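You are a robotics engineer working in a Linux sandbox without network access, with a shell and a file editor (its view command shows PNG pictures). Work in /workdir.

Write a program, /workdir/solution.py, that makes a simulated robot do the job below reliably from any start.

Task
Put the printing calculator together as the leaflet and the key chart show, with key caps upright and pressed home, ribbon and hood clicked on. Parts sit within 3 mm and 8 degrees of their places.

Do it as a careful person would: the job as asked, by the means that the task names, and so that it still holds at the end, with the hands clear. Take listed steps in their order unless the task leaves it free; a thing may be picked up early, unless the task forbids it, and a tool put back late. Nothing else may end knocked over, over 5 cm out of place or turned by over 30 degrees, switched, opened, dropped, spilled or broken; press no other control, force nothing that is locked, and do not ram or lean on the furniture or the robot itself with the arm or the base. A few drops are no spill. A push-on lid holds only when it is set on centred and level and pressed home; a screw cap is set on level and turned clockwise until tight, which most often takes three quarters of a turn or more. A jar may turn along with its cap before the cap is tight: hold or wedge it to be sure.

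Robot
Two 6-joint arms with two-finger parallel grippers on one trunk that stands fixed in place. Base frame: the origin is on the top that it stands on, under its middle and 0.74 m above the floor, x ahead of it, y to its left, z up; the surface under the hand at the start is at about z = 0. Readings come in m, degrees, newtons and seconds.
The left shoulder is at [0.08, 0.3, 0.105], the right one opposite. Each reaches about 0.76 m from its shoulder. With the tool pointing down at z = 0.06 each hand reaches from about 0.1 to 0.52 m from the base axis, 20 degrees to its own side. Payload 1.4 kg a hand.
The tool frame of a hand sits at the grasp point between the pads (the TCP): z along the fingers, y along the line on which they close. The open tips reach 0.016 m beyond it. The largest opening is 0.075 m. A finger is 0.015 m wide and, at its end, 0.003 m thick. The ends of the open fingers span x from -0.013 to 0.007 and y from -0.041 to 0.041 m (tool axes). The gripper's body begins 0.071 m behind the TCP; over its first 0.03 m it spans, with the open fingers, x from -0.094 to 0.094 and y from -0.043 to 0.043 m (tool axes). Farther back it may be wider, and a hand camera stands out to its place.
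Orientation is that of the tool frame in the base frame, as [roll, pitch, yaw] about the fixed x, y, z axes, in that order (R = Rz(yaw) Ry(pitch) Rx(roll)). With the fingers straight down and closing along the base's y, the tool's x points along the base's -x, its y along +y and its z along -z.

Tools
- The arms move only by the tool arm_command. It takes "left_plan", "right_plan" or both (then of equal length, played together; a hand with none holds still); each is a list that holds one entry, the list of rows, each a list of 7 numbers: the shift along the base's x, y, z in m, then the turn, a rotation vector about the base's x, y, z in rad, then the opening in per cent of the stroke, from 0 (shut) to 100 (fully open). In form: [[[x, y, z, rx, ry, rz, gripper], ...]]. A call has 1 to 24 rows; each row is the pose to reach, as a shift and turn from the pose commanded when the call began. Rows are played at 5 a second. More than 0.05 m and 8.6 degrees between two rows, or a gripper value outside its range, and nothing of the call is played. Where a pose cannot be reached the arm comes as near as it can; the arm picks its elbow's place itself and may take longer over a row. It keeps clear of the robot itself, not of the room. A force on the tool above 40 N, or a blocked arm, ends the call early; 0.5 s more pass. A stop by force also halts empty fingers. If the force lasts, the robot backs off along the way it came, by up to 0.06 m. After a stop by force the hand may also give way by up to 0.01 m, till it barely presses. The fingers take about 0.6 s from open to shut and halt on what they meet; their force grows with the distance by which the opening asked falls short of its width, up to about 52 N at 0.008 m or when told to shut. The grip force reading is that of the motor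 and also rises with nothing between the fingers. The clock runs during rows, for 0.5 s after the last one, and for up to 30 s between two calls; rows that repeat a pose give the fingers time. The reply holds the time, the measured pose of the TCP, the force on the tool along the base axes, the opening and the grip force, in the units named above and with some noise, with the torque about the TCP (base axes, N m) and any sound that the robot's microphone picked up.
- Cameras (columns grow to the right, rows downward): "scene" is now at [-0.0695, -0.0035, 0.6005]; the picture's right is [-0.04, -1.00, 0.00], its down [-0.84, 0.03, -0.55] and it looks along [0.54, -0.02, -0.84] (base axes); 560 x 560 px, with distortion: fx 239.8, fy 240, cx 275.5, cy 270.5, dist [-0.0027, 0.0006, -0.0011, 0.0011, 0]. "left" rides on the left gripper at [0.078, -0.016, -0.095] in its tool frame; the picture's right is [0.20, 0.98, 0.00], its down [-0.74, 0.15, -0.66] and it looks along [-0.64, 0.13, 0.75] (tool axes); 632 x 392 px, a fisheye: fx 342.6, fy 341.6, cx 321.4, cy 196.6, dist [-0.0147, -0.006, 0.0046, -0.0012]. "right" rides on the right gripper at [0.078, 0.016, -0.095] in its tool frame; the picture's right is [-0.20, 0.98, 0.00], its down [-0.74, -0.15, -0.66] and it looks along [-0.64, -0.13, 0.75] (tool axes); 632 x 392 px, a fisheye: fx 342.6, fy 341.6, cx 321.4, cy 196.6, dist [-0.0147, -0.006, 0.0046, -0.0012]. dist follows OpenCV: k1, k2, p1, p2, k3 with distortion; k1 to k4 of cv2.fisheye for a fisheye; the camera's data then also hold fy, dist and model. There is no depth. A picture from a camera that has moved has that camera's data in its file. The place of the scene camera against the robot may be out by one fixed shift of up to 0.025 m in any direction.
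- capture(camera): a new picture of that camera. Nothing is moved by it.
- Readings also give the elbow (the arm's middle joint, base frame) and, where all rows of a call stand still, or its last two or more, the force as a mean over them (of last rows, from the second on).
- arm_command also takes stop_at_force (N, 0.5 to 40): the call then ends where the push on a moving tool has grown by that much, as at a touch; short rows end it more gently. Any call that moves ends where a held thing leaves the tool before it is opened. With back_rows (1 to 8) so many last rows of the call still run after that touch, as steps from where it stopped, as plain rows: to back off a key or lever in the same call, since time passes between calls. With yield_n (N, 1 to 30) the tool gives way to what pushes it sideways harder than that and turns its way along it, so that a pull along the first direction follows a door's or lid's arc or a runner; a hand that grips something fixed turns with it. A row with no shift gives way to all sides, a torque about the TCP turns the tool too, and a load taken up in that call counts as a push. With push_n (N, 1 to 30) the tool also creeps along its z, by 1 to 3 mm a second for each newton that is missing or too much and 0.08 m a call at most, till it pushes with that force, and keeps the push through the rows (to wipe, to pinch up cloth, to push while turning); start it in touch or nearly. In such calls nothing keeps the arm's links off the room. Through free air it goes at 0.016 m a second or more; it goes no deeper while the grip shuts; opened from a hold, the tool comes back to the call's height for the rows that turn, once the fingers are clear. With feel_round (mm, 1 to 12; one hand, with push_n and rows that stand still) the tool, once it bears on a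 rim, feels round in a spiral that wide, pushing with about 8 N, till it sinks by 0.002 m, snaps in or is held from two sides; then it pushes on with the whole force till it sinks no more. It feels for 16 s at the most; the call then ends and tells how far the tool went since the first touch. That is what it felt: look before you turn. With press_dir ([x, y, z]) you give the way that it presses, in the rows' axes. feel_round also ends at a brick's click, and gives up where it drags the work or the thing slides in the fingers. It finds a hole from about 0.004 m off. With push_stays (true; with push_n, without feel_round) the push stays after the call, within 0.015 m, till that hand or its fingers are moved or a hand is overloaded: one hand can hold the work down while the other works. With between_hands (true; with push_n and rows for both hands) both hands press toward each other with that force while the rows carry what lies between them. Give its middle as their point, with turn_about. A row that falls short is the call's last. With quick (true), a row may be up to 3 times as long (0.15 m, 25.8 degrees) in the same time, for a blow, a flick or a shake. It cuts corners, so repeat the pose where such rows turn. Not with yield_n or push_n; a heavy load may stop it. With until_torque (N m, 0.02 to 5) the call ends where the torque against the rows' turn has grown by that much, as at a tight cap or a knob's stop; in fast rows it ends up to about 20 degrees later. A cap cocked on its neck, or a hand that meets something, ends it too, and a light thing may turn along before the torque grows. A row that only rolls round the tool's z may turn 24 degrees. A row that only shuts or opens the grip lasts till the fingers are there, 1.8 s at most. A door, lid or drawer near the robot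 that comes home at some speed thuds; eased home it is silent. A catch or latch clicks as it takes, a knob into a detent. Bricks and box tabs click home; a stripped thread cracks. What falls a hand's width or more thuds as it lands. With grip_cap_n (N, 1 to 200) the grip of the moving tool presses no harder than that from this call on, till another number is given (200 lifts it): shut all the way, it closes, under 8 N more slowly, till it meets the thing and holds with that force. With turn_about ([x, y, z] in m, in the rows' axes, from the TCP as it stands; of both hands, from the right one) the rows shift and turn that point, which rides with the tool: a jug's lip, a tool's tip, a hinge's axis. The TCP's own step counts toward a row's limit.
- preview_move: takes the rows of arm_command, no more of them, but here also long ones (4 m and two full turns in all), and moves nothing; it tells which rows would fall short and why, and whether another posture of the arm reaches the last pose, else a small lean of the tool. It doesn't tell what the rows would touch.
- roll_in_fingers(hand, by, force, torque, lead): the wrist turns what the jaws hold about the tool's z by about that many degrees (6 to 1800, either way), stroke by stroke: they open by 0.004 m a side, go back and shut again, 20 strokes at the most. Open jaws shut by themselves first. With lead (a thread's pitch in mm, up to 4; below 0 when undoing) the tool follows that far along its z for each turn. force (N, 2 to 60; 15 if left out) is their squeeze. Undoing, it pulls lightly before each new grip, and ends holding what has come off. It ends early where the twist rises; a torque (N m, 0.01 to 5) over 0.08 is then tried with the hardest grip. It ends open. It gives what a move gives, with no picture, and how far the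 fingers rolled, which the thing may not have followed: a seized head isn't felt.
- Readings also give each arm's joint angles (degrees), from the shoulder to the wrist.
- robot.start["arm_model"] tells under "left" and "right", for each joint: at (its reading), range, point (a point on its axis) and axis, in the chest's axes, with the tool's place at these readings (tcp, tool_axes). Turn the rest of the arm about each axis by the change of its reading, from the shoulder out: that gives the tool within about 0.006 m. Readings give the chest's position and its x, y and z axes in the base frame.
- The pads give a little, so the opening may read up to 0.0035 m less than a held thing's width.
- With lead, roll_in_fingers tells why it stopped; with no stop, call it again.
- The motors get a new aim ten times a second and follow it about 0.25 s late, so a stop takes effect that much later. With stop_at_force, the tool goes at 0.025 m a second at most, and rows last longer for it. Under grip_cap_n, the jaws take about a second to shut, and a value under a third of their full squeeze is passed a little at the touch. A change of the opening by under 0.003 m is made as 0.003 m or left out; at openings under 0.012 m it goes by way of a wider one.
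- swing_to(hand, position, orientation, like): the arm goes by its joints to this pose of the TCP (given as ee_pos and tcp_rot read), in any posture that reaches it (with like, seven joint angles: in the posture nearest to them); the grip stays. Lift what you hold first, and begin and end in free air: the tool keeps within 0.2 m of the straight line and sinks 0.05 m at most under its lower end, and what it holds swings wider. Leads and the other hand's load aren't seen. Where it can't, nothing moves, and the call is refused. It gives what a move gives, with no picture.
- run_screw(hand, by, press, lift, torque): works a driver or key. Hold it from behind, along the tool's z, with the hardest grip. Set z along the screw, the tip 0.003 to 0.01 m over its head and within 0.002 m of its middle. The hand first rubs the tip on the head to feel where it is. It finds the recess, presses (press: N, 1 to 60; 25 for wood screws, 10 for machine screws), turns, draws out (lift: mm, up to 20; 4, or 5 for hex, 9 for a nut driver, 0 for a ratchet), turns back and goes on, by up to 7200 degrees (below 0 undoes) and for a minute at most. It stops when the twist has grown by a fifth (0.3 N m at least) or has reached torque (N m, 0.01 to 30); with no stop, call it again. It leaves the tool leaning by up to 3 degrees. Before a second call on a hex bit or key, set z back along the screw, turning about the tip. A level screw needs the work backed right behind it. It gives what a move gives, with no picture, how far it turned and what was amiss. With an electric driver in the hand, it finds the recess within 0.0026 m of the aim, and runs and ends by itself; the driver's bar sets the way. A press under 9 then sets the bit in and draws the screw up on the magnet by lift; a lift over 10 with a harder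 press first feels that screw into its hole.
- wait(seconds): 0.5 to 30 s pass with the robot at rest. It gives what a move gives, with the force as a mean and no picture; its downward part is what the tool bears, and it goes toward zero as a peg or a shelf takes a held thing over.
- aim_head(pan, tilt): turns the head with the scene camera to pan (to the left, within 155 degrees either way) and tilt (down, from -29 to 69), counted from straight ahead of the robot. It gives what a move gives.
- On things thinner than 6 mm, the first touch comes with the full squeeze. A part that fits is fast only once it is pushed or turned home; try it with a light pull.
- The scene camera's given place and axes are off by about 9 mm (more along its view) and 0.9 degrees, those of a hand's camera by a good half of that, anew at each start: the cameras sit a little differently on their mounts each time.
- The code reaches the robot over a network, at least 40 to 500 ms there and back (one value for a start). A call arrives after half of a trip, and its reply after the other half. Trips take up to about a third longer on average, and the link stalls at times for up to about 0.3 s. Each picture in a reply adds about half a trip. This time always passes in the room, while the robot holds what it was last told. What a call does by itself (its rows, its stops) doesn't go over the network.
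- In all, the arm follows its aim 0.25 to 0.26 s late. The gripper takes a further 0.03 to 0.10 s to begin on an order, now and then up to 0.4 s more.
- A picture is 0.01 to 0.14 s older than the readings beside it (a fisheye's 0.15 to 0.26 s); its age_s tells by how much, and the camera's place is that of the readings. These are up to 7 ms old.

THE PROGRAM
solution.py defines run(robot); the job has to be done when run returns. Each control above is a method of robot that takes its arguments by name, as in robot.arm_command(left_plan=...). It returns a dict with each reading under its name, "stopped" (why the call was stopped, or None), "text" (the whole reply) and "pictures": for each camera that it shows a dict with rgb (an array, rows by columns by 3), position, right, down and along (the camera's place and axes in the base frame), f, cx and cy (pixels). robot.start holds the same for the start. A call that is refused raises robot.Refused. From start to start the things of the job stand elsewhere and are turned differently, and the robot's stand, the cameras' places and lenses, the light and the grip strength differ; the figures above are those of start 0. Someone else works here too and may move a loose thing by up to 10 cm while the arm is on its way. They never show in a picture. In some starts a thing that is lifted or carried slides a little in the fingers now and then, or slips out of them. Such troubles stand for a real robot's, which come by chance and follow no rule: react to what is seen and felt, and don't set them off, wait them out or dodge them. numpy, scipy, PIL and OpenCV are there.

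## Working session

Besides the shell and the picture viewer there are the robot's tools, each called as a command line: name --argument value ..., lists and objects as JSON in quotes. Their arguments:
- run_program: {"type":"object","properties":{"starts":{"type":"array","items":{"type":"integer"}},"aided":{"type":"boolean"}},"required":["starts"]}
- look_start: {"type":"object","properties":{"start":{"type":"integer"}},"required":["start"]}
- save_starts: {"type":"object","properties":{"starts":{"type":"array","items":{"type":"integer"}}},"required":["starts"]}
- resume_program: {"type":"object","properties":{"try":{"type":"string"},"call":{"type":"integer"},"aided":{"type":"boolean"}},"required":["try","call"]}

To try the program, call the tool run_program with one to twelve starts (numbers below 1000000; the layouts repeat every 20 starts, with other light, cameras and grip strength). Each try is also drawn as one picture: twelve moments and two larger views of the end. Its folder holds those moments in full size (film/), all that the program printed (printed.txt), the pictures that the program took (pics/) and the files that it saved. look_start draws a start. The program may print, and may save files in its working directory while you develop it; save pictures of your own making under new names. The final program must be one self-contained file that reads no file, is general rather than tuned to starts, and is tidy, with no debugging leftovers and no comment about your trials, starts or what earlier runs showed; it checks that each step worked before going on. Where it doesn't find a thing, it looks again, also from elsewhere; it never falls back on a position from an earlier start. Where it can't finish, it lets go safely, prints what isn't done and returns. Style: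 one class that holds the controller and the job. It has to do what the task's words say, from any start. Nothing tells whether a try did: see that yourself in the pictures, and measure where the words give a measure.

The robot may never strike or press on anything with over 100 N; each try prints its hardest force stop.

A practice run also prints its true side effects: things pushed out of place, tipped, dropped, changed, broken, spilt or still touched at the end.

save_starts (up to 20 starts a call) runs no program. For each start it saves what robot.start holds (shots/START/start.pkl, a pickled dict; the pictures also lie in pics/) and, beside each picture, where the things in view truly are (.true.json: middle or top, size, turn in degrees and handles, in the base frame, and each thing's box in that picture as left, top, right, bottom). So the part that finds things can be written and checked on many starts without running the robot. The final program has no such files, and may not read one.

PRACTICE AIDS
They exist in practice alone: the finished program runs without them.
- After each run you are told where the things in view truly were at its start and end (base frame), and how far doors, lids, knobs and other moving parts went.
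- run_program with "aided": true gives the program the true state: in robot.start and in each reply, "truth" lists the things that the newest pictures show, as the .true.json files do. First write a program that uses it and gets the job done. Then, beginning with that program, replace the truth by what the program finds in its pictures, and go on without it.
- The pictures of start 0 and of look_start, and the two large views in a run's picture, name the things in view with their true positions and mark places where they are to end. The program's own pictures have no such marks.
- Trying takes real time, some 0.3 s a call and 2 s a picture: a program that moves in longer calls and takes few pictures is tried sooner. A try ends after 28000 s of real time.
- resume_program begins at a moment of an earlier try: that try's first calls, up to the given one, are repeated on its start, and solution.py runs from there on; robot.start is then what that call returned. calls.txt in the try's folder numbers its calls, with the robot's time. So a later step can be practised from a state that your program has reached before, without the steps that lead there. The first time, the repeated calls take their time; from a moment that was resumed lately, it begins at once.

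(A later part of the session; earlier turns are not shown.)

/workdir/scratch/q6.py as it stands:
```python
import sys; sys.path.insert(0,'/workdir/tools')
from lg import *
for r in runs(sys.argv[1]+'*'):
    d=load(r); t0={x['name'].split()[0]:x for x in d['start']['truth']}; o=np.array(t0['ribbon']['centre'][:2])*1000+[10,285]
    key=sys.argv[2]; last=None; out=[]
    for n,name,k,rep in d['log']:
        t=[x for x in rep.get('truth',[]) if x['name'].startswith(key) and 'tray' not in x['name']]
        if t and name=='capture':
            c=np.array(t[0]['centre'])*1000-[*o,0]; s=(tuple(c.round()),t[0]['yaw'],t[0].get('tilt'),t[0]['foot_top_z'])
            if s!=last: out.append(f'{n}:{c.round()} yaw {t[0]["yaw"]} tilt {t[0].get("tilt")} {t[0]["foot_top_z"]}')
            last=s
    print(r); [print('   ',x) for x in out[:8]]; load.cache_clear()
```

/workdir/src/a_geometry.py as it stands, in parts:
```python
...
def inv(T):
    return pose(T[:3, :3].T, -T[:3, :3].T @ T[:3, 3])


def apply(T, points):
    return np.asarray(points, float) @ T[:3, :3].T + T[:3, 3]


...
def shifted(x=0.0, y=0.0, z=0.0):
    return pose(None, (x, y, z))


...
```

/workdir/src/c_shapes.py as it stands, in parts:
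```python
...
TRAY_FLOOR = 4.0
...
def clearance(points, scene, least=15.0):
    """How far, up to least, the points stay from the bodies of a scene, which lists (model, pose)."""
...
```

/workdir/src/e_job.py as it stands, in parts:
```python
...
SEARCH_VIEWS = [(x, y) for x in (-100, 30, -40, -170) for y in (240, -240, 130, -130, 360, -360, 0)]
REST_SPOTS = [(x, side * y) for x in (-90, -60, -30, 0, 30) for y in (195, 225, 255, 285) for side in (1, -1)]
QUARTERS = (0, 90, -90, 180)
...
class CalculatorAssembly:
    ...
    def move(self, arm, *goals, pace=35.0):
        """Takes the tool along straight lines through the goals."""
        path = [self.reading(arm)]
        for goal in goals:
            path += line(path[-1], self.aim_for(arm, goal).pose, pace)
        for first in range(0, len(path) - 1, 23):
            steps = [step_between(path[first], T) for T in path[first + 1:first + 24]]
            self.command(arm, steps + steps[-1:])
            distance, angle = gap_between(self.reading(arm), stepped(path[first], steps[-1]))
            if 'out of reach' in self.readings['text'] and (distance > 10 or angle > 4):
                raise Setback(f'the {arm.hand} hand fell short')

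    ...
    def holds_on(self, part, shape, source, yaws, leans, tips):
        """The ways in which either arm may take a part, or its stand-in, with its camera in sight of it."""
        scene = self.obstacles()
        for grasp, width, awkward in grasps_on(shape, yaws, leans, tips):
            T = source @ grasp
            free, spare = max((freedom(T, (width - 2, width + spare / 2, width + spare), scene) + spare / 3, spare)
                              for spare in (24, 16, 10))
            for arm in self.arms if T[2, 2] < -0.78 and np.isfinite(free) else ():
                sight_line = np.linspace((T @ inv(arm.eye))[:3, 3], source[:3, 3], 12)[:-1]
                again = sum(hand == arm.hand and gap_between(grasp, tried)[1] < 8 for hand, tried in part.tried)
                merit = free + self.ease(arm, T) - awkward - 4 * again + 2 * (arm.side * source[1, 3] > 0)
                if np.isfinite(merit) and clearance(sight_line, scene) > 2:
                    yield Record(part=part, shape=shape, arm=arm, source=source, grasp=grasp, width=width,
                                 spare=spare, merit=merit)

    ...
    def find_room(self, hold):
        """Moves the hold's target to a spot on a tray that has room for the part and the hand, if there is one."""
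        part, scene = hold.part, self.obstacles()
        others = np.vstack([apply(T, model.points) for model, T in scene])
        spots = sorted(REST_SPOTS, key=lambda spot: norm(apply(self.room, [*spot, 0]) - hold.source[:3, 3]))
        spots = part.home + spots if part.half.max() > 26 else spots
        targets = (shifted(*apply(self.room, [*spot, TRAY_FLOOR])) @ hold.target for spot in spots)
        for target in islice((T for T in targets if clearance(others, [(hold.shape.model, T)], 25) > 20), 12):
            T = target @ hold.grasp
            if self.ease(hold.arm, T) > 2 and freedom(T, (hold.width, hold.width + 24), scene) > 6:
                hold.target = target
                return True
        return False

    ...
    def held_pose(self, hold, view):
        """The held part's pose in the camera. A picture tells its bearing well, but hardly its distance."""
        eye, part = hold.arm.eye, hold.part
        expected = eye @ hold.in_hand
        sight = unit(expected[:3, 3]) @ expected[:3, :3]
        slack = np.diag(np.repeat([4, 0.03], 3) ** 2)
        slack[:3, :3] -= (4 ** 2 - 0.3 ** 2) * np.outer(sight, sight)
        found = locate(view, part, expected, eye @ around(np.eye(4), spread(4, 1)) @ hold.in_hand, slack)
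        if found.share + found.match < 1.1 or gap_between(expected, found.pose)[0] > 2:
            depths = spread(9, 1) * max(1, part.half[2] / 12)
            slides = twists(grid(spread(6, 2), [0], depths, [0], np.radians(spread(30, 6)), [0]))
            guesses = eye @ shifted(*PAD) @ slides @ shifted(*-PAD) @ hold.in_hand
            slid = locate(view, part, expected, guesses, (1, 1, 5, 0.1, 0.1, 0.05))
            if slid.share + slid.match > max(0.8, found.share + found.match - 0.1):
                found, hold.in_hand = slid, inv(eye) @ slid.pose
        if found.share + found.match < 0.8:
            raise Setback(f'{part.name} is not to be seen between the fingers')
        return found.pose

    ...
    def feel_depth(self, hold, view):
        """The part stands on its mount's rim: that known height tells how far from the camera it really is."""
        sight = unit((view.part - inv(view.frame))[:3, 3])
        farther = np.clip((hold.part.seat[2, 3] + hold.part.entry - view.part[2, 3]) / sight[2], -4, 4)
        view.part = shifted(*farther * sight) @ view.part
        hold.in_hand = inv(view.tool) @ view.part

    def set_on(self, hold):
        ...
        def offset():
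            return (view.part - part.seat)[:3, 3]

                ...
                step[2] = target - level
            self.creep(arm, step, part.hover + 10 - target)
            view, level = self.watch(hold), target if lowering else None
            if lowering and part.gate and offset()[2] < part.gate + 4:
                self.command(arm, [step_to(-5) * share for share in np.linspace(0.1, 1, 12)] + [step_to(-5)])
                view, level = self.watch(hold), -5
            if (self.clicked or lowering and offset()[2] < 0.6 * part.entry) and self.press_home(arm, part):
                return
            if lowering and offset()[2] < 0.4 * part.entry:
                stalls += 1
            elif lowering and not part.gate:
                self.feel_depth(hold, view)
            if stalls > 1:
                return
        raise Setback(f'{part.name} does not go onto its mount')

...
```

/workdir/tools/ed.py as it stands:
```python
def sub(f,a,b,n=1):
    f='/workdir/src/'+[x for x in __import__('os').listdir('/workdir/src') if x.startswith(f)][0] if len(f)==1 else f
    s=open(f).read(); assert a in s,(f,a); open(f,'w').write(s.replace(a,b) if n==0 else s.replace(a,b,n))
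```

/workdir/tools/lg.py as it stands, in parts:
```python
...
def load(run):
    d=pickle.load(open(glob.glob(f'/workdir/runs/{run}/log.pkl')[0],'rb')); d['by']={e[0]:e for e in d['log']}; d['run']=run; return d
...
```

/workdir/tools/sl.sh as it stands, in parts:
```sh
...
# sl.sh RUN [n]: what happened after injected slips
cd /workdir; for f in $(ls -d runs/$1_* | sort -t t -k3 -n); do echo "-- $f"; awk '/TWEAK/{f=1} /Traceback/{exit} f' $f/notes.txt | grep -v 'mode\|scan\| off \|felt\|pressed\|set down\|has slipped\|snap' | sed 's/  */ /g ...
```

run_program --starts '[4,5,0,2]' --aided true

```text
start 4: the program ran to its end; ended at 1349 s after 569 calls; force stops 0; side effects: none; picture: runs/028_start4/film.png
truly, at the start (base frame, m): paper roll middle [0.34, -0.185, 0.028], turned -90.0 degrees; zero key cap middle [0.235, 0.236, 0.011], turned -95.0 degrees; one key cap middle [0.352, 0.241, 0.011], turned -88.0 degrees; two key cap middle [0.255, -0.17, 0.011], turned 6.0 degrees; three key cap middle [0.415, 0.184, 0.011], turned -91.0 degrees; four key cap middle [0.293, 0.238, 0.011], turned -174.0 degrees; five key cap middle [0.409, 0.304, 0.011], turned -94.0 degrees; six key cap middle [0.255, -0.29, 0.011], turned -90.0 degrees; seven key cap middle [0.355, 0.181, 0.011], turned 10.0 degrees; eight key cap middle [0.255, -0.23, 0.011], turned -93.0 degrees; nine key cap middle [0.35, 0.301, 0.011], turned -173.0 degrees; total key cap middle [0.295, 0.178, 0.011], turned -93.0 degrees; plus key cap middle [0.412, 0.244, 0.011], turned -86.0 degrees; minus key cap middle [0.29, 0.298, 0.011], turned 11.0 degrees; ribbon cassette middle [0.34, -0.285, 0.012], turned -90.0 degrees; printer hood middle [0.423, -0.23, 0.016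], turned -90.0 degrees
truly, at the end (base frame, m): paper roll middle [0.457, -0.001, 0.078], turned -90.0 degrees; zero key cap middle [0.235, 0.236, 0.011], turned -95.0 degrees; one key cap middle [0.353, 0.241, 0.011], turned -88.0 degrees; two key cap middle [0.255, -0.17, 0.011], turned 6.0 degrees; three key cap middle [0.415, 0.184, 0.011], turned -91.0 degrees; four key cap middle [0.293, 0.238, 0.011], turned -174.0 degrees; six key cap middle [0.255, -0.29, 0.011], turned -90.0 degrees; seven key cap middle [0.338, 0.052, 0.058], turned -90.0 degrees; eight key cap middle [0.338, 0.021, 0.058], turned -90.0 degrees; nine key cap middle [0.338, -0.01, 0.058], turned -90.0 degrees; total key cap middle [0.296, 0.179, 0.011], turned -93.0 degrees; plus key cap middle [0.413, 0.244, 0.011], turned -86.0 degrees; minus key cap middle [0.338, -0.05, 0.058], turned 91.0 degrees; printer hood middle [0.389, 0.0, 0.062], turned -90.0 degrees; printing calculator middle [0.35, 0.0, 0.045], turned -90.0 degrees; hood tray middle [0.34, -0.23, 0.006], turned -90.0 degrees
setback: 7 has slipped out of the fingers
setback: 9 has slipped out of the fingers
setback: - has slipped out of the fingers
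FAILED KeyboardInterrupt()
calls 569 pictures 136 cpu 379 clock 1348.5

start 5: the program ran to its end; ended at 1203 s after 584 calls; force stops 0; side effects: none; picture: runs/028_start5/film.png
truly, at the start (base frame, m): paper roll middle [0.34, -0.185, 0.028], turned -90.0 degrees; zero key cap middle [0.238, 0.243, 0.011], turned -99.0 degrees; one key cap middle [0.356, 0.241, 0.011], turned -92.0 degrees; two key cap middle [0.255, -0.17, 0.011], turned 6.0 degrees; three key cap middle [0.416, 0.181, 0.011], turned -95.0 degrees; four key cap middle [0.296, 0.242, 0.011], turned -178.0 degrees; five key cap middle [0.417, 0.301, 0.011], turned -98.0 degrees; six key cap middle [0.255, -0.29, 0.011], turned -90.0 degrees; seven key cap middle [0.356, 0.181, 0.011], turned 6.0 degrees; eight key cap middle [0.255, -0.23, 0.011], turned -93.0 degrees; nine key cap middle [0.357, 0.301, 0.011], turned -177.0 degrees; total key cap middle [0.296, 0.182, 0.011], turned -97.0 degrees; plus key cap middle [0.416, 0.241, 0.011], turned -90.0 degrees; minus key cap middle [0.297, 0.302, 0.011], turned 7.0 degrees; ribbon cassette middle [0.34, -0.285, 0.012], turned -90.0 degrees; printer hood middle [0.423, -0.23, 0.016], turned -90.0 degrees
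truly, at the end (base frame, m): paper roll middle [0.457, 0.0, 0.078], turned -90.0 degrees; zero key cap middle [0.238, 0.243, 0.011], turned -99.0 degrees; one key cap middle [0.356, 0.241, 0.011], turned -92.0 degrees; two key cap middle [0.255, -0.17, 0.011], turned 6.0 degrees; three key cap middle [0.416, 0.181, 0.011], turned -95.0 degrees; four key cap middle [0.296, 0.242, 0.011], turned -178.0 degrees; five key cap middle [0.417, 0.301, 0.011], turned -98.0 degrees; six key cap middle [0.255, -0.29, 0.011], turned -90.0 degrees; seven key cap middle [0.338, 0.052, 0.058], turned -90.0 degrees; eight key cap middle [0.338, 0.021, 0.058], turned -90.0 degrees; nine key cap middle [0.338, -0.01, 0.058], turned -90.0 degrees; total key cap middle [0.237, 0.157, 0.011], turned -84.0 degrees; plus key cap middle [0.416, 0.241, 0.011], turned -90.0 degrees; minus key cap middle [0.338, -0.05, 0.058], turned -90.0 degrees; printer hood middle [0.389, 0.0, 0.062], turned -90.0 degrees; printing calculator middle [0.35, 0.0, 0.045], turned -90.0 degrees
setback: the fingers do not get round 7
setback: - has slipped out of the fingers
FAILED KeyboardInterrupt()
calls 584 pictures 138 cpu 377 clock 1203.1

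start 0: the program ran to its end; ended at 777 s after 380 calls; force stops 0; side effects: none; picture: runs/028_start0/film.png
truly, at the start (base frame, m): paper roll middle [0.34, -0.185, 0.028], turned -90.0 degrees; zero key cap middle [0.226, 0.244, 0.011], turned -98.0 degrees; one key cap middle [0.344, 0.244, 0.011], turned -91.0 degrees; two key cap middle [0.255, -0.17, 0.011], turned 6.0 degrees; three key cap middle [0.404, 0.184, 0.011], turned -94.0 degrees; four key cap middle [0.284, 0.244, 0.011], turned -177.0 degrees; five key cap middle [0.404, 0.304, 0.011], turned -97.0 degrees; six key cap middle [0.255, -0.29, 0.011], turned -90.0 degrees; seven key cap middle [0.344, 0.184, 0.011], turned 7.0 degrees; eight key cap middle [0.255, -0.23, 0.011], turned -93.0 degrees; nine key cap middle [0.344, 0.304, 0.011], turned -176.0 degrees; total key cap middle [0.284, 0.184, 0.011], turned -96.0 degrees; plus key cap middle [0.404, 0.244, 0.011], turned -89.0 degrees; minus key cap middle [0.284, 0.304, 0.011], turned 8.0 degrees; ribbon cassette middle [0.34, -0.285, 0.012], turned -90.0 degrees; printer hood middle [0.423, -0.23, 0.016], turned -90.0 degrees
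truly, at the end (base frame, m): paper roll middle [0.457, 0.001, 0.078], turned -90.0 degrees; zero key cap middle [0.226, 0.244, 0.011], turned -98.0 degrees; one key cap middle [0.344, 0.244, 0.011], turned -91.0 degrees; two key cap middle [0.255, -0.17, 0.011], turned 6.0 degrees; three key cap middle [0.404, 0.184, 0.011], turned -94.0 degrees; four key cap middle [0.284, 0.244, 0.011], turned -177.0 degrees; five key cap middle [0.404, 0.304, 0.011], turned -97.0 degrees; six key cap middle [0.255, -0.29, 0.011], turned -90.0 degrees; seven key cap middle [0.338, 0.052, 0.058], turned -90.0 degrees; eight key cap middle [0.338, 0.021, 0.058], turned -91.0 degrees; nine key cap middle [0.338, -0.01, 0.058], turned -90.0 degrees; total key cap middle [0.284, 0.184, 0.011], turned -96.0 degrees; plus key cap middle [0.404, 0.244, 0.011], turned -89.0 degrees; minus key cap middle [0.338, -0.05, 0.058], turned 91.0 degrees; printer hood middle [0.389, 0.0, 0.062], turned -90.0 degrees; printing calculator middle [0.35, 0.0, 0.045], turned -90.0 degrees
setback: 7 has slipped out of the fingers
setback: 9 has slipped out of the fingers
setback: - has slipped out of the fingers
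FAILED KeyboardInterrupt()
calls 380 pictures 96 cpu 237 clock 776.5

start 2: the program ran to its end; ended at 956 s after 420 calls; force stops 0; side effects: none; picture: runs/028_start2/film.png
truly, at the start (base frame, m): paper roll middle [0.29, -0.185, 0.028], turned -90.0 degrees; zero key cap middle [0.178, 0.229, 0.011], turned -100.0 degrees; one key cap middle [0.296, 0.225, 0.011], turned -93.0 degrees; two key cap middle [0.205, -0.17, 0.011], turned 6.0 degrees; three key cap middle [0.354, 0.163, 0.011], turned -96.0 degrees; four key cap middle [0.236, 0.227, 0.011], turned -179.0 degrees; five key cap middle [0.357, 0.283, 0.011], turned -99.0 degrees; six key cap middle [0.205, -0.29, 0.011], turned -90.0 degrees; seven key cap middle [0.294, 0.165, 0.011], turned 5.0 degrees; eight key cap middle [0.205, -0.23, 0.011], turned -93.0 degrees; nine key cap middle [0.297, 0.285, 0.011], turned -178.0 degrees; total key cap middle [0.234, 0.167, 0.011], turned -98.0 degrees; plus key cap middle [0.355, 0.223, 0.011], turned -91.0 degrees; minus key cap middle [0.237, 0.287, 0.011], turned 6.0 degrees; ribbon cassette middle [0.29, -0.285, 0.012], turned -90.0 degrees; printer hood middle [0.373, -0.23, 0.016], turned -90.0 degrees
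truly, at the end (base frame, m): paper roll middle [0.407, 0.0, 0.078], turned -89.0 degrees; zero key cap middle [0.178, 0.229, 0.011], turned -100.0 degrees; one key cap middle [0.296, 0.225, 0.011], turned -93.0 degrees; two key cap middle [0.205, -0.17, 0.011], turned 6.0 degrees; three key cap middle [0.354, 0.163, 0.011], turned -96.0 degrees; four key cap middle [0.236, 0.227, 0.011], turned -179.0 degrees; five key cap middle [0.357, 0.283, 0.011], turned -99.0 degrees; six key cap middle [0.205, -0.29, 0.011], turned -90.0 degrees; seven key cap middle [0.288, 0.052, 0.058], turned -90.0 degrees; eight key cap middle [0.27, -0.19, 0.011], turned -180.0 degrees; nine key cap middle [0.297, 0.285, 0.011], turned -178.0 degrees; total key cap middle [0.234, 0.167, 0.011], turned -98.0 degrees; plus key cap middle [0.355, 0.223, 0.011], turned -91.0 degrees; minus key cap middle [0.238, 0.287, 0.011], turned 6.0 degrees; printer hood middle [0.339, 0.0, 0.062], turned -90.0 degrees; hood tray middle [0.29, -0.23, 0.006], turned -90.0 degrees
setback: the left hand fell short
setback: 8 has slipped out of the fingers
setback: 8 could not be fitted
not done, still to be fitted: 8 9 - 4 5 6 + 1 2 3 T 0
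calls 420 pictures 93 cpu 279 clock 956.0
```

```bash
cd /workdir; for s in 2 5 4; do echo "-- $s"; awk '/TWEAK/{f=1} /Traceback/{exit} f' runs/028_start$s/notes.txt | grep 'TWEAK\|== \|!!\|reach\|sits' | sed 's/  */ /g; s/\[ /[/g; s/\.[0-9]*//g; s/ spare [0-9]* merit//; s/\(sits [^ ]* [A-Za-z]*\).*/\1/' | cut -c1-140; done; python scratch/q6.py 028_start5 total
```

```text
-- 2
110 TWEAK slip 7 carry 0
112 !! set_on 7 has slipped out of the fingers
115 # arm_command None ['left hand out of reach, approached as far as the arm can: row 3 (row 3: joint 4 at its end (1 is at the shoulder); 
125 == plan 7 l-0/10 39 [10 185 8] [0 0 -121]
145 sits 7 True
148 == plan 8 r-0/10 38 [-95 -233 10] [0 0 -3]
157 TWEAK slip 8 carry 0
159 !! set_on 8 has slipped out of the fingers
169 == move 8 r-0/36 16 [-47 -183 12] [175 -89 -123] tool 52/36 -> -0/-24 at [-30 -195 13] left 5
191 == move 8 r-0/-12 24 [-26 -191 11] [1 -17 -88] tool -88/5 -> -0/-12 at [-30 -195 10] left 0
214 == move 8 r-0/-24 23 [-28 -194 11] [1 -19 -89] tool -89/-5 -> -0/-24 at [-30 -195 10] left 0
237 == move 8 r-0/-12 21 [-28 -192 11] [1 -16 -88 ] tool -88/4 -> -0/-12 at [-30 -195 10] left 0
260 == move 8 r-0/0 27 [-35 -197 11] [-2 -16 -1 ] tool -2/17 -> -0/0 at [-30 -195 10] left 0
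282 == move 8 r-0/-36 20 [-27 -193 11] [1 -18 -88] tool -88/-17 -> -0/-24 at [-30 -195 11] left 2
305 == move 8 r90/0 20 [-28 -192 11] [1 -17 -91 ] tool -1/1 -> 90/0 at [-30 -195 10] left 0
333 == move 8 r-0/-24 19 [-26 -195 11] [1 -22 -87 ] tool -87/-2 -> -0/-24 at [-30 -195 10] left 0
358 == move 8 r90/12 22 [-29 -194 12] [-19 -0 -2] tool 87/-8 -> 90/12 at [-30 -195 10] left 0
380 == move 8 r90/24 21 [-28 -194 11] [-20 -1 0] tool 91/4 -> 90/24 at [-30 -195 10] left 0
406 == move 8 r-90/-24 21 [-29 -193 12] [-19 -1 0 ] tool -90/-5 -> -90/-24 at [-30 -195 10] left 0
-- 5
109 TWEAK slip 7 carry 0
111 !! set_on 7 has slipped out of the fingers
114 # arm_command None ['left hand out of reach, approached as far as the arm can: row 3 (row 3: joint 4 at its end (1 is at the shoulder); 
115 sits 7 False
121 sits 7 False
121 sits 7 False
131 == move 7 l-0/36 5 [-100 108 7] [131 -88 118] tool -109/37 -> -0/-12 at [0 195 14] left 8
159 == move 7 l-0/-24 -33 [6 194 9] [179 1 89] tool -90/-22 -> -90/36 at [0 195 14] left 49
171 !! pick_up the fingers do not get round 7
181 == move 7 l90/36 -30 [6 194 10] [180 0 91] tool 2/36 -> 90/-24 at [0 195 14] left 49
203 == move 7 l-0/-12 17 [3 202 12] [5 87 -97] tool -103/-10 -> -0/36 at [0 195 14] left 8
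225 == plan 7 l-0/10 39 [-4 194 9] [0 0 -90]
245 sits 7 True
248 == plan 8 r-0/20 37 [-93 -233 10] [0 0 -3]
259 TWEAK slip 8 creep 0
261 !! creep 8 has slipped out of the fingers
261 !! set_on 8 has slipped out of the fingers
265 sits 8 False
272 sits 8 False
272 sits 8 False
282 == move 8 l-0/-12 1 [-48 39 45] [48 87 -43] tool -92/-11 -> -0/36 at [0 195 14] left 8
304 == plan 8 l-90/5 38 [-5 193 10] [0 0 -179]
324 sits 8 True
326 == plan 9 l-0/10 38 [5 305 10] [0 0 -86]
337 TWEAK slip 9 carry 0
339 !! set_on 9 has slipped out of the fingers
343 sits 9 False
349 sits 9 False
349 sits 9 False
360 == move 9 r180/36 -7 [-53 6 46] [72 88 -7] tool 100/35 -> -90/-36 at [-30 -195 12] left 12
383 == move 9 r-0/0 27 [-31 -194 13] [-12 -7 -9] tool -12/8 -> -0/0 at [-30 -195 10] left 0
405 == move 9 r90/0 24 [-28 -193 14] [-18 -1 1] tool 92/-18 -> 90/0 at [-30 -195 10] left 0
427 == move 9 r-0/-12 25 [-27 -194 14] [0 -20 -86] tool -86/8 -> -0/-12 at [-30 -195 10] left 0
452 == move 9 r90/12 22 [-27 -193 13] [-19 -1 -0] tool 90/-7 -> 90/12 at [-30 -195 10] left 0
474 == move 9 r-0/-24 23 [-28 -194 13] [0 -19 -89 ] tool -90/-4 -> -0/-24 at [-90 -225 10] left 0
497 == plan 9 r90/10 33 [-88 -225 9] [0 0 179]
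517 sits 9 True
520 == plan - l-0/20 38 [-57 302 10] [0 0 97]
529 TWEAK slip - carry 0
531 !! set_on - has slipped out of the fingers
541 == move - l-0/-12 5 [-27 224 12] [-44 89 -81 ] tool -37/-11 -> -0/36 at [0 195 14] left 8
563 == plan - l-0/10 38 [-5 195 9] [0 0 91]
584 sits - True
-- 4
148 TWEAK slip 7 carry 0
150 !! set_on 7 has slipped out of the fingers
160 == plan 7 l-90/20 35 [27 190 9] [0 0 76]
180 sits 7 True
183 == plan 8 r-0/20 37 [-94 -230 11] [0 0 -3]
192 TWEAK slip 8 carry 0
194 !! set_on 8 has slipped out of the fingers
198 sits 8 False
205 sits 8 False
205 sits 8 False
215 == move 8 r-0/-24 -39 [-32 -25 47] [173 25 165 ] tool -12/2 -> 90/36 at [-30 -195 14] left 49
239 == move 8 r90/36 -26 [-30 -185 10] [179 0 91] tool 1/37 -> 90/-36 at [-30 -225 13] left 45
261 == move 8 r-0/-36 19 [-25 -219 12] [32 89 -58] tool -91/-36 -> -0/36 at [-30 -225 12] left 3
286 == plan 8 r-0/10 36 [-31 -224 11] [0 0 2]
311 sits 8 False
318 sits 8 False
318 sits 8 False
328 == move 8 l90/36 -36 [-29 13 49] [-178 0 91] tool 1/34 -> 90/-24 at [0 195 14] left 49
352 == move 8 l180/-12 3 [1 197 12] [50 -89 40] tool -89/-12 -> -90/36 at [0 195 14] left 17
374 == plan 8 l-0/10 38 [-0 202 9] [0 0 91]
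393 sits 8 True
395 == plan 9 l-0/20 37 [-1 303 9] [0 0 -82]
404 TWEAK slip 9 carry 0
406 !! set_on 9 has slipped out of the fingers
416 == move 9 l90/24 -28 [-23 188 9] [-179 0 95] tool 5/24 -> 90/-36 at [0 285 14] left 49
438 == move 9 l-0/36 13 [3 288 11] [20 -88 68] tool 89/35 -> -0/-12 at [0 285 14] left 8
461 == plan 9 l-0/10 37 [9 285 9] [0 0 0]
479 sits 9 True
481 == plan - l-0/20 38 [-61 299 9] [0 0 100]
490 TWEAK slip - carry 0
492 !! set_on - has slipped out of the fingers
502 == move - l-90/-24 -33 [-119 200 9] [179 0 164] tool -105/-25 -> 90/36 at [-30 285 14] left 49
527 == move - l-0/36 13 [-28 277 11] [161 -89 109] tool -89/37 -> -0/-12 at [-30 285 14] left 8
549 == plan - l-90/20 35 [-21 284 10] [0 0 89]
569 sits - True
028_start5
    4:[-54. 182.  11.] yaw -97.0 tilt 0 [0.004, 0.017]
    227:[-113.  157.   11.] yaw -84.0 tilt 0 [0.004, 0.017]
```

```bash
cd /workdir && awk '$1>=286 && $1<=312' runs/028_start4/notes.txt | sed 's/  */ /g' | cut -c1-200; awk '$1>=113 && $1<=116' runs/028_start2/notes.txt | cut -c1-260; python - <<'E'
import sys; sys.path.insert(0,'/workdir/tools')
from lg import *
d=load('028_start2'); print([(m['n'],m['by']) for m in d['views'] if 182<m['n']<192])
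d=load('028_start4'); print([(m['n'],m['by']) for m in d['views'] if 286<m['n']<312])
E
```

```text
286 == plan 8 r-0/10 spare 24 merit 36 [ -31.51 -224.88 11.31] [0. 0. 2.28]
288 scan 8:0.91 6:0.81
293 picked q 0.69 0.90 [ 0.85 -0.31 -0.55] 16.0
295 off [-1.76 -4.41 25.87 1.57 0.68 0.58] inhand [ 5.88 -1.22 3.23 0.37] q 0.77 0.82 reg 0.73 557 F [-0.7, -1.4, -0.4]
297 off [-0.74 2.08 9.97 -0. 0.14 0.71] inhand [ 5.82 -1.18 3.21 0.63] q 0.77 0.81 reg 0.74 587 F [0.3, 0.9, 0.0]
299 off [-1.05 0.28 12.69 -0.2 0.13 -0. ] inhand [ 5.84 -1.19 3.2 0.44] q 0.79 0.83 reg 0.74 577 F [0.8, -0.6, 1.1]
300 mode c
301 off [-0.31 0.35 2.47 0.03 -0.14 -0.09] inhand [ 5.82 -1.26 3.21 0.6 ] q 0.77 0.83 reg 0.75 581 F [3.0, 2.2, 5.9]
303 pressed False
304 mode c
305 off [ 3.11 -0.65 0.16 2.39 -1.06 1.39] inhand [ 4.13 -2.07 5.7 -0.22] q 0.74 0.86 reg 0.71 557 F [0.7, 0.5, 3.6]
307 pressed False
311 sits 8 False [-4.72 -7.13 -0.19 -0.08 -0.21 -0.69] q 0.32 0.39 reg 0.70 510
115    # arm_command None ['left hand out of reach, approached as far as the arm can: row 3 (row 3: joint 4 at its end (1 is at the shoulder); short by 0.013 m and 0.0 degrees)']
[(186, 'look_near'), (189, 'look_near')]
[(288, 'look_near'), (291, 'straddle'), (295, 'watch'), (297, 'watch'), (299, 'watch'), (301, 'watch'), (305, 'watch'), (311, 'look_near')]
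```

```bash
cd /workdir && python tools/sv.py 028_start2 186,189 && cp scratch/o.png scratch/o1.png && python tools/sv.py -z 028_start4 291,295,299,301,305,311; python - <<'E'
import sys; sys.path.insert(0,'/workdir/tools')
from lg import *
d=load('028_start4')
for n in (288,291,295,297,299,301,305,311):
    t=[x for x in d['by'][n][3]['truth'] if x['name'].startswith('eight')]
    print(n,[(np.round(np.array(x['centre'])*1000-[350,0,0],1),x['yaw'],x.get('tilt')) for x in t])
E
```

```text
288 [(array([ -32., -224.,   11.]), -89.0, 0)]
291 [(array([ -32., -224.,   11.]), -89.0, 0)]
295 [(array([-18.,  18.,  88.]), -90.0, 5)]
297 [(array([-17.,  24.,  72.]), -91.0, 4)]
299 [(array([-17.,  22.,  75.]), -91.0, 5)]
301 [(array([-17.,  23.,  65.]), -91.0, 4)]
305 [(array([-16.,  22.,  65.]), -91.0, 4)]
311 [(array([-29.,  14.,  51.]), -89.0, 176)]
```

View /workdir/scratch/o1.png

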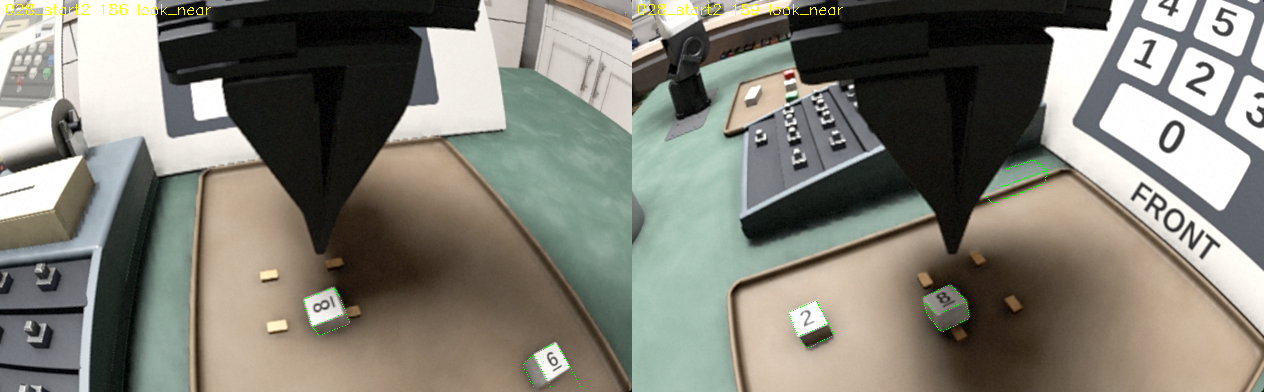

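View /workdir/scratch/o.png

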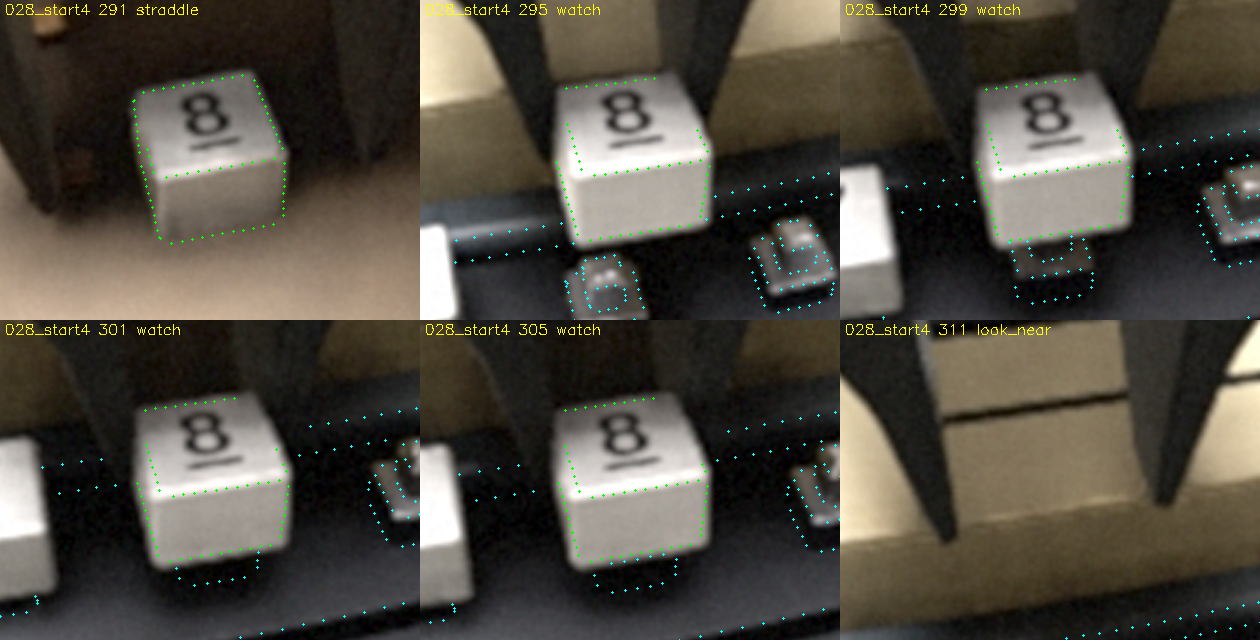

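```bash
cd /workdir && for f in runs/0{15,16,17,18,19,20,21,22,24,26,27,28}_*/notes.txt; do [ -f $f ] && awk -v f=$f '/== plan/{p=$4} / off /{last=$0} /pressed/{n++} /pressed False/{print f, p, last; w=2} /tips|sits/{if(w>0){print "      ",$0; w--}}' $f; done | sed 's/  */ /g; s/runs\///; s/\/notes.txt//' | cut -c1-170 | tail -40; cat runs/0{19,20,21,22,24,26,27,28}_*/notes.txt | grep -c 'pressed True'
```

```text
 55 sits ribbon True [-0.27 0.04 0.52 0.23 0.49 -0.95] q 0.87 0.83 reg 0.58 321
 77 sits hood True [ 0.13 0.28 -0.18 -0.13 -0.08 -0.23] q 0.81 0.92 reg 0.68 578
019_start2 2 324 off [ 0.61 -0.05 0.28 -0.37 0.66 -0.17] inhand [ 0.07 -0.02 -1.86 1.05] q 0.69 0.88 reg 0.65 439 F [-0.4, 1.0, 3.5]
019_start2 2 328 off [ 0.62 -0.26 0.31 0.27 0.24 0.16] inhand [-0.01 -0.2 -1.91 1.23] q 0.63 0.89 reg 0.64 429 F [-0.3, 1.4, 4.8]
019_start2 2 332 off [ 0.57 -0.12 0.28 -0.05 -0.59 -0.13] inhand [ 0.06 -0.14 -1.9 0.98] q 0.67 0.89 reg 0.64 430 F [1.0, 0.9, 4.1]
019_start2 2 340 off [ 0.67 -0.18 0.23 -0.57 1.97 -0.11] inhand [-0.35 -0.18 -1.85 3.28] q 0.86 0.83 reg 0.64 428 F [0.4, 0.5, 4.8]
019_start2 2 344 off [ 0.53 -0.14 0.23 0.29 -0.22 -0.31] inhand [-0.28 -0.23 -1.86 2.86] q 0.78 0.86 reg 0.64 440 F [0.1, 0.9, 4.7]
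019_start2 2 348 off [ 0.52 -0.2 0.39 0.05 -0.19 -0.26] inhand [-0.24 -0.2 -1.84 2.78] q 0.76 0.87 reg 0.65 449 F [-0.1, 0.9, 3.6]
019_start2 2 352 off [ 0.59 -0.22 0.29 0.26 0.2 0.26] inhand [-0.29 -0.3 -1.86 2.97] q 0.78 0.86 reg 0.65 444 F [0.1, 0.6, 3.9]
019_start2 2 356 off [ 0.56 -0.16 0.26 0.03 -0.22 -0.16] inhand [-0.21 -0.25 -1.86 2.6 ] q 0.74 0.88 reg 0.67 455 F [0.5, -0.1, 4.3]
019_start2 2 360 off [ 0.63 -0.16 0.24 -0.54 0.36 -0.11] inhand [-0.33 -0.2 -1.87 3.04] q 0.85 0.85 reg 0.64 435 F [0.9, 0.8, 3.5]
 394 sits 2 True [ 0.08 0.01 -0.82 0.11 -0.96 -0.14] q 0.93 0.87 reg 0.64 390
 415 sits 3 True [ 0.39 0.23 -0.9 0.3 -1.43 0.54] q 0.99 0.84 reg 0.54 364
019_start3 0 393 off [ 0.15 -0.49 0.41 -0.43 0.29 -0.24] inhand [-0.77 0.05 -0.88 -1.91] q 1.00 0.87 reg 0.53 223 F [-0.2, -0.8, 5.5]
019_start3 0 397 off [ 0.32 0.07 0.18 -0.23 0.09 0.02] inhand [-0.77 0.07 -0.91 -1.93] q 1.00 0.88 reg 0.55 227 F [0.6, -1.2, 5.4]
 406 sits 0 True [ 0.16 -0.36 -0.96 0.21 -1.72 0.07] q 1.00 0.89 reg 0.53 311
019_start9 0 381 off [ 0.43 0.06 1.33 -0.75 0.12 -0.34] inhand [-0.08 0.05 -0.99 -1.42] q 1.00 0.88 reg 0.54 230 F [0.3, 0.0, 4.9]
019_start9 0 385 off [ 0.27 -0.38 0.48 -0.09 0.19 -0.02] inhand [-0.07 0.05 -0.99 -1.4 ] q 0.99 0.88 reg 0.54 230 F [0.2, -0.3, 4.8]
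019_start9 0 389 off [ 0.53 0.17 0.56 -0.38 -0.05 -0.28] inhand [-0.07 0.06 -0.99 -1.46] q 1.00 0.88 reg 0.56 238 F [0.8, -0.5, 5.1]
019_start9 0 393 off [0.42 0.25 0.38 0.06 0.1 0.07] inhand [-0.08 0.04 -0.98 -1.44] q 1.00 0.88 reg 0.53 228 F [0.1, -0.7, 4.7]
019_start9 0 397 off [ 0.4 0.05 -0.11 -0.34 -0.06 -0.08] inhand [-0.07 0.01 -0.98 -1.49] q 0.99 0.86 reg 0.54 228 F [1.6, -1.1, 5.4]
019_start9 0 401 off [ 0.43 -0.06 -0. -0.19 -0.09 0.34] inhand [-0.07 0.02 -0.98 -1.51] q 1.00 0.86 reg 0.56 239 F [0.7, -0.7, 4.4]
019_start9 0 405 off [ 0.34 -0.16 0.04 0.1 0.09 -0.03] inhand [-0.08 0.02 -0.98 -1.44] q 1.00 0.87 reg 0.55 229 F [1.0, -0.2, 5.3]
019_start9 0 411 off [-0.01 0.11 0.68 -0.49 -0.44 -0.11] inhand [ 0.36 0.01 -1.61 -1.85] q 0.99 0.86 reg 0.54 229 F [1.2, -1.3, 6.8]
019_start9 0 415 off [-0.03 0.03 0.75 0.14 -0.15 -0.03] inhand [ 0.34 0.02 -1.6 -1.76] q 0.99 0.87 reg 0.55 230 F [0.2, 0.5, 5.7]
019_start9 0 419 off [-0.04 -0.23 1.06 0.27 0.07 -0.16] inhand [ 0.33 0.03 -1.59 -1.72] q 1.00 0.87 reg 0.55 230 F [-0.4, -1.3, 5.2]
019_start9 0 425 off [ 0.38 -0.02 1.41 0.3 -0.13 -0.03] inhand [ 0.26 0.06 -1.46 -1.8 ] q 0.99 0.87 reg 0.53 230 F [-0.8, 0.7, 3.8]
 463 sits 0 False [-2.35 -1.96 1.95 1.15 -0.37 -0.3 ] q 1.00 0.89 reg 0.53 247
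 469 sits 0 True [ 0.2 -0.03 -0.71 0.14 -2.23 -1.01] q 1.00 0.86 reg 0.49 310
021_start14 8 189 off [ 0.14 0.35 1.83 -0.33 -0.38 0.42] inhand [ 1.37 0.19 -2.74 -3.6 ] q 0.92 0.85 reg 0.77 599 F [1.1, 1.0, 4.4]
021_start14 8 199 off [ 0.48 0.24 3.59 0.45 2.08 -0.03] inhand [ 1.36 0.15 -2.46 -3.37] q 0.94 0.85 reg 0.78 622 F [1.4, 0.1, 3.9]
021_start14 8 207 off [ 0.09 0.13 1.63 -0.01 -0.37 0.26] inhand [ 1.51 0.37 -2.87 -1.92] q 0.67 0.88 reg 0.77 609 F [-0.1, -0.8, 1.9]
021_start14 8 211 off [ 0.03 0.18 1.88 0.04 0.07 -0.14] inhand [ 1.53 0.38 -2.86 -1.84] q 0.68 0.89 reg 0.78 618 F [-0.9, -0.1, 2.7]
021_start14 8 217 off [ 0.01 0.29 1.1 0.2 -0.46 0.11] inhand [ 1.47 0.43 -2.78 -1.42] q 0.66 0.89 reg 0.77 611 F [1.1, 1.1, 4.1]
 223 sits 8 True [ 0.68 -0.44 -0.24 0.02 -1.47 -1.15] q 0.99 0.86 reg 0.72 565
 230 !! tips True
028_start4 8 301 off [-0.31 0.35 2.47 0.03 -0.14 -0.09] inhand [ 5.82 -1.26 3.21 0.6 ] q 0.77 0.83 reg 0.75 581 F [3.0, 2.2, 5.9]
028_start4 8 305 off [ 3.11 -0.65 0.16 2.39 -1.06 1.39] inhand [ 4.13 -2.07 5.7 -0.22] q 0.74 0.86 reg 0.71 557 F [0.7, 0.5, 3.6]
 311 sits 8 False [-4.72 -7.13 -0.19 -0.08 -0.21 -0.69] q 0.32 0.39 reg 0.70 510
 318 sits 8 False [-2.25 -5.82 -0.01 0.27 -0.09 3.42] q 0.36 0.23 reg 0.68 634
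265cat: 'runs/020_*/notes.txt': No such file or directory
```

```bash
cd /workdir && python - <<'E'
import sys; sys.path.insert(0,'tools')
from ed import sub
sub('e',"REST_SPOTS = [(x, side * y) for x in (-90, -60, -30, 0, 30) for y in (195, 225, 255, 285) for side in (1, -1)]","REST_SPOTS = [(x, y) for x in (-90, -60, -30, 0, 30) for y in (195, 225, 255, 285, -235, -260, -285)]")
sub('e',"(distance > 10 or angle > 4)","(distance > 20 or angle > 5)")
sub('e',"spare=spare, merit=merit)","spare=spare, merit=merit, slid=False)")
sub('e',"found, hold.in_hand = slid, inv(eye) @ slid.pose","found, hold.in_hand, hold.slid = slid, inv(eye) @ slid.pose, True")
sub('e',"        hold.in_hand = inv(view.tool) @ view.part\n","        hold.in_hand, hold.slid = inv(view.tool) @ view.part, False\n")
sub('e',"if lowering and offset()[2] < 0.4 * part.entry:","if lowering and offset()[2] < 0.4 * part.entry and not hold.slid:")
sub('e',"""        spots = part.home + spots if part.half.max() > 26 else spots
        targets = (shifted(*apply(self.room, [*spot, TRAY_FLOOR])) @ hold.target for spot in spots)
        for target in islice((T for T in targets if clearance(others, [(hold.shape.model, T)], 25) > 20), 12):
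""","""        spots = part.home + spots if part.half.max() > 26 else spots
        targets = (shifted(*apply(self.room, [*spot, TRAY_FLOOR])) @ hold.target for spot in spots)
        for target in islice((T for T in targets if clearance(others, [(hold.shape.model, T)], 25) > 20), 12):
""")
E
grep -n "hold.slid\|slid=" src/e_job.py | cut -c1-140; awk 'length>120{print FILENAME": "FNR}' src/*.py; tools/mk.sh scratch/e7.py; cp -r src scratch/src029
```

```text
445:                                 spare=spare, merit=merit, slid=False)
563:                found, hold.in_hand, hold.slid = slid, inv(eye) @ slid.pose, True
585:        hold.in_hand, hold.slid = inv(view.tool) @ view.part, False
614:            if lowering and offset()[2] < 0.4 * part.entry and not hold.slid:
```

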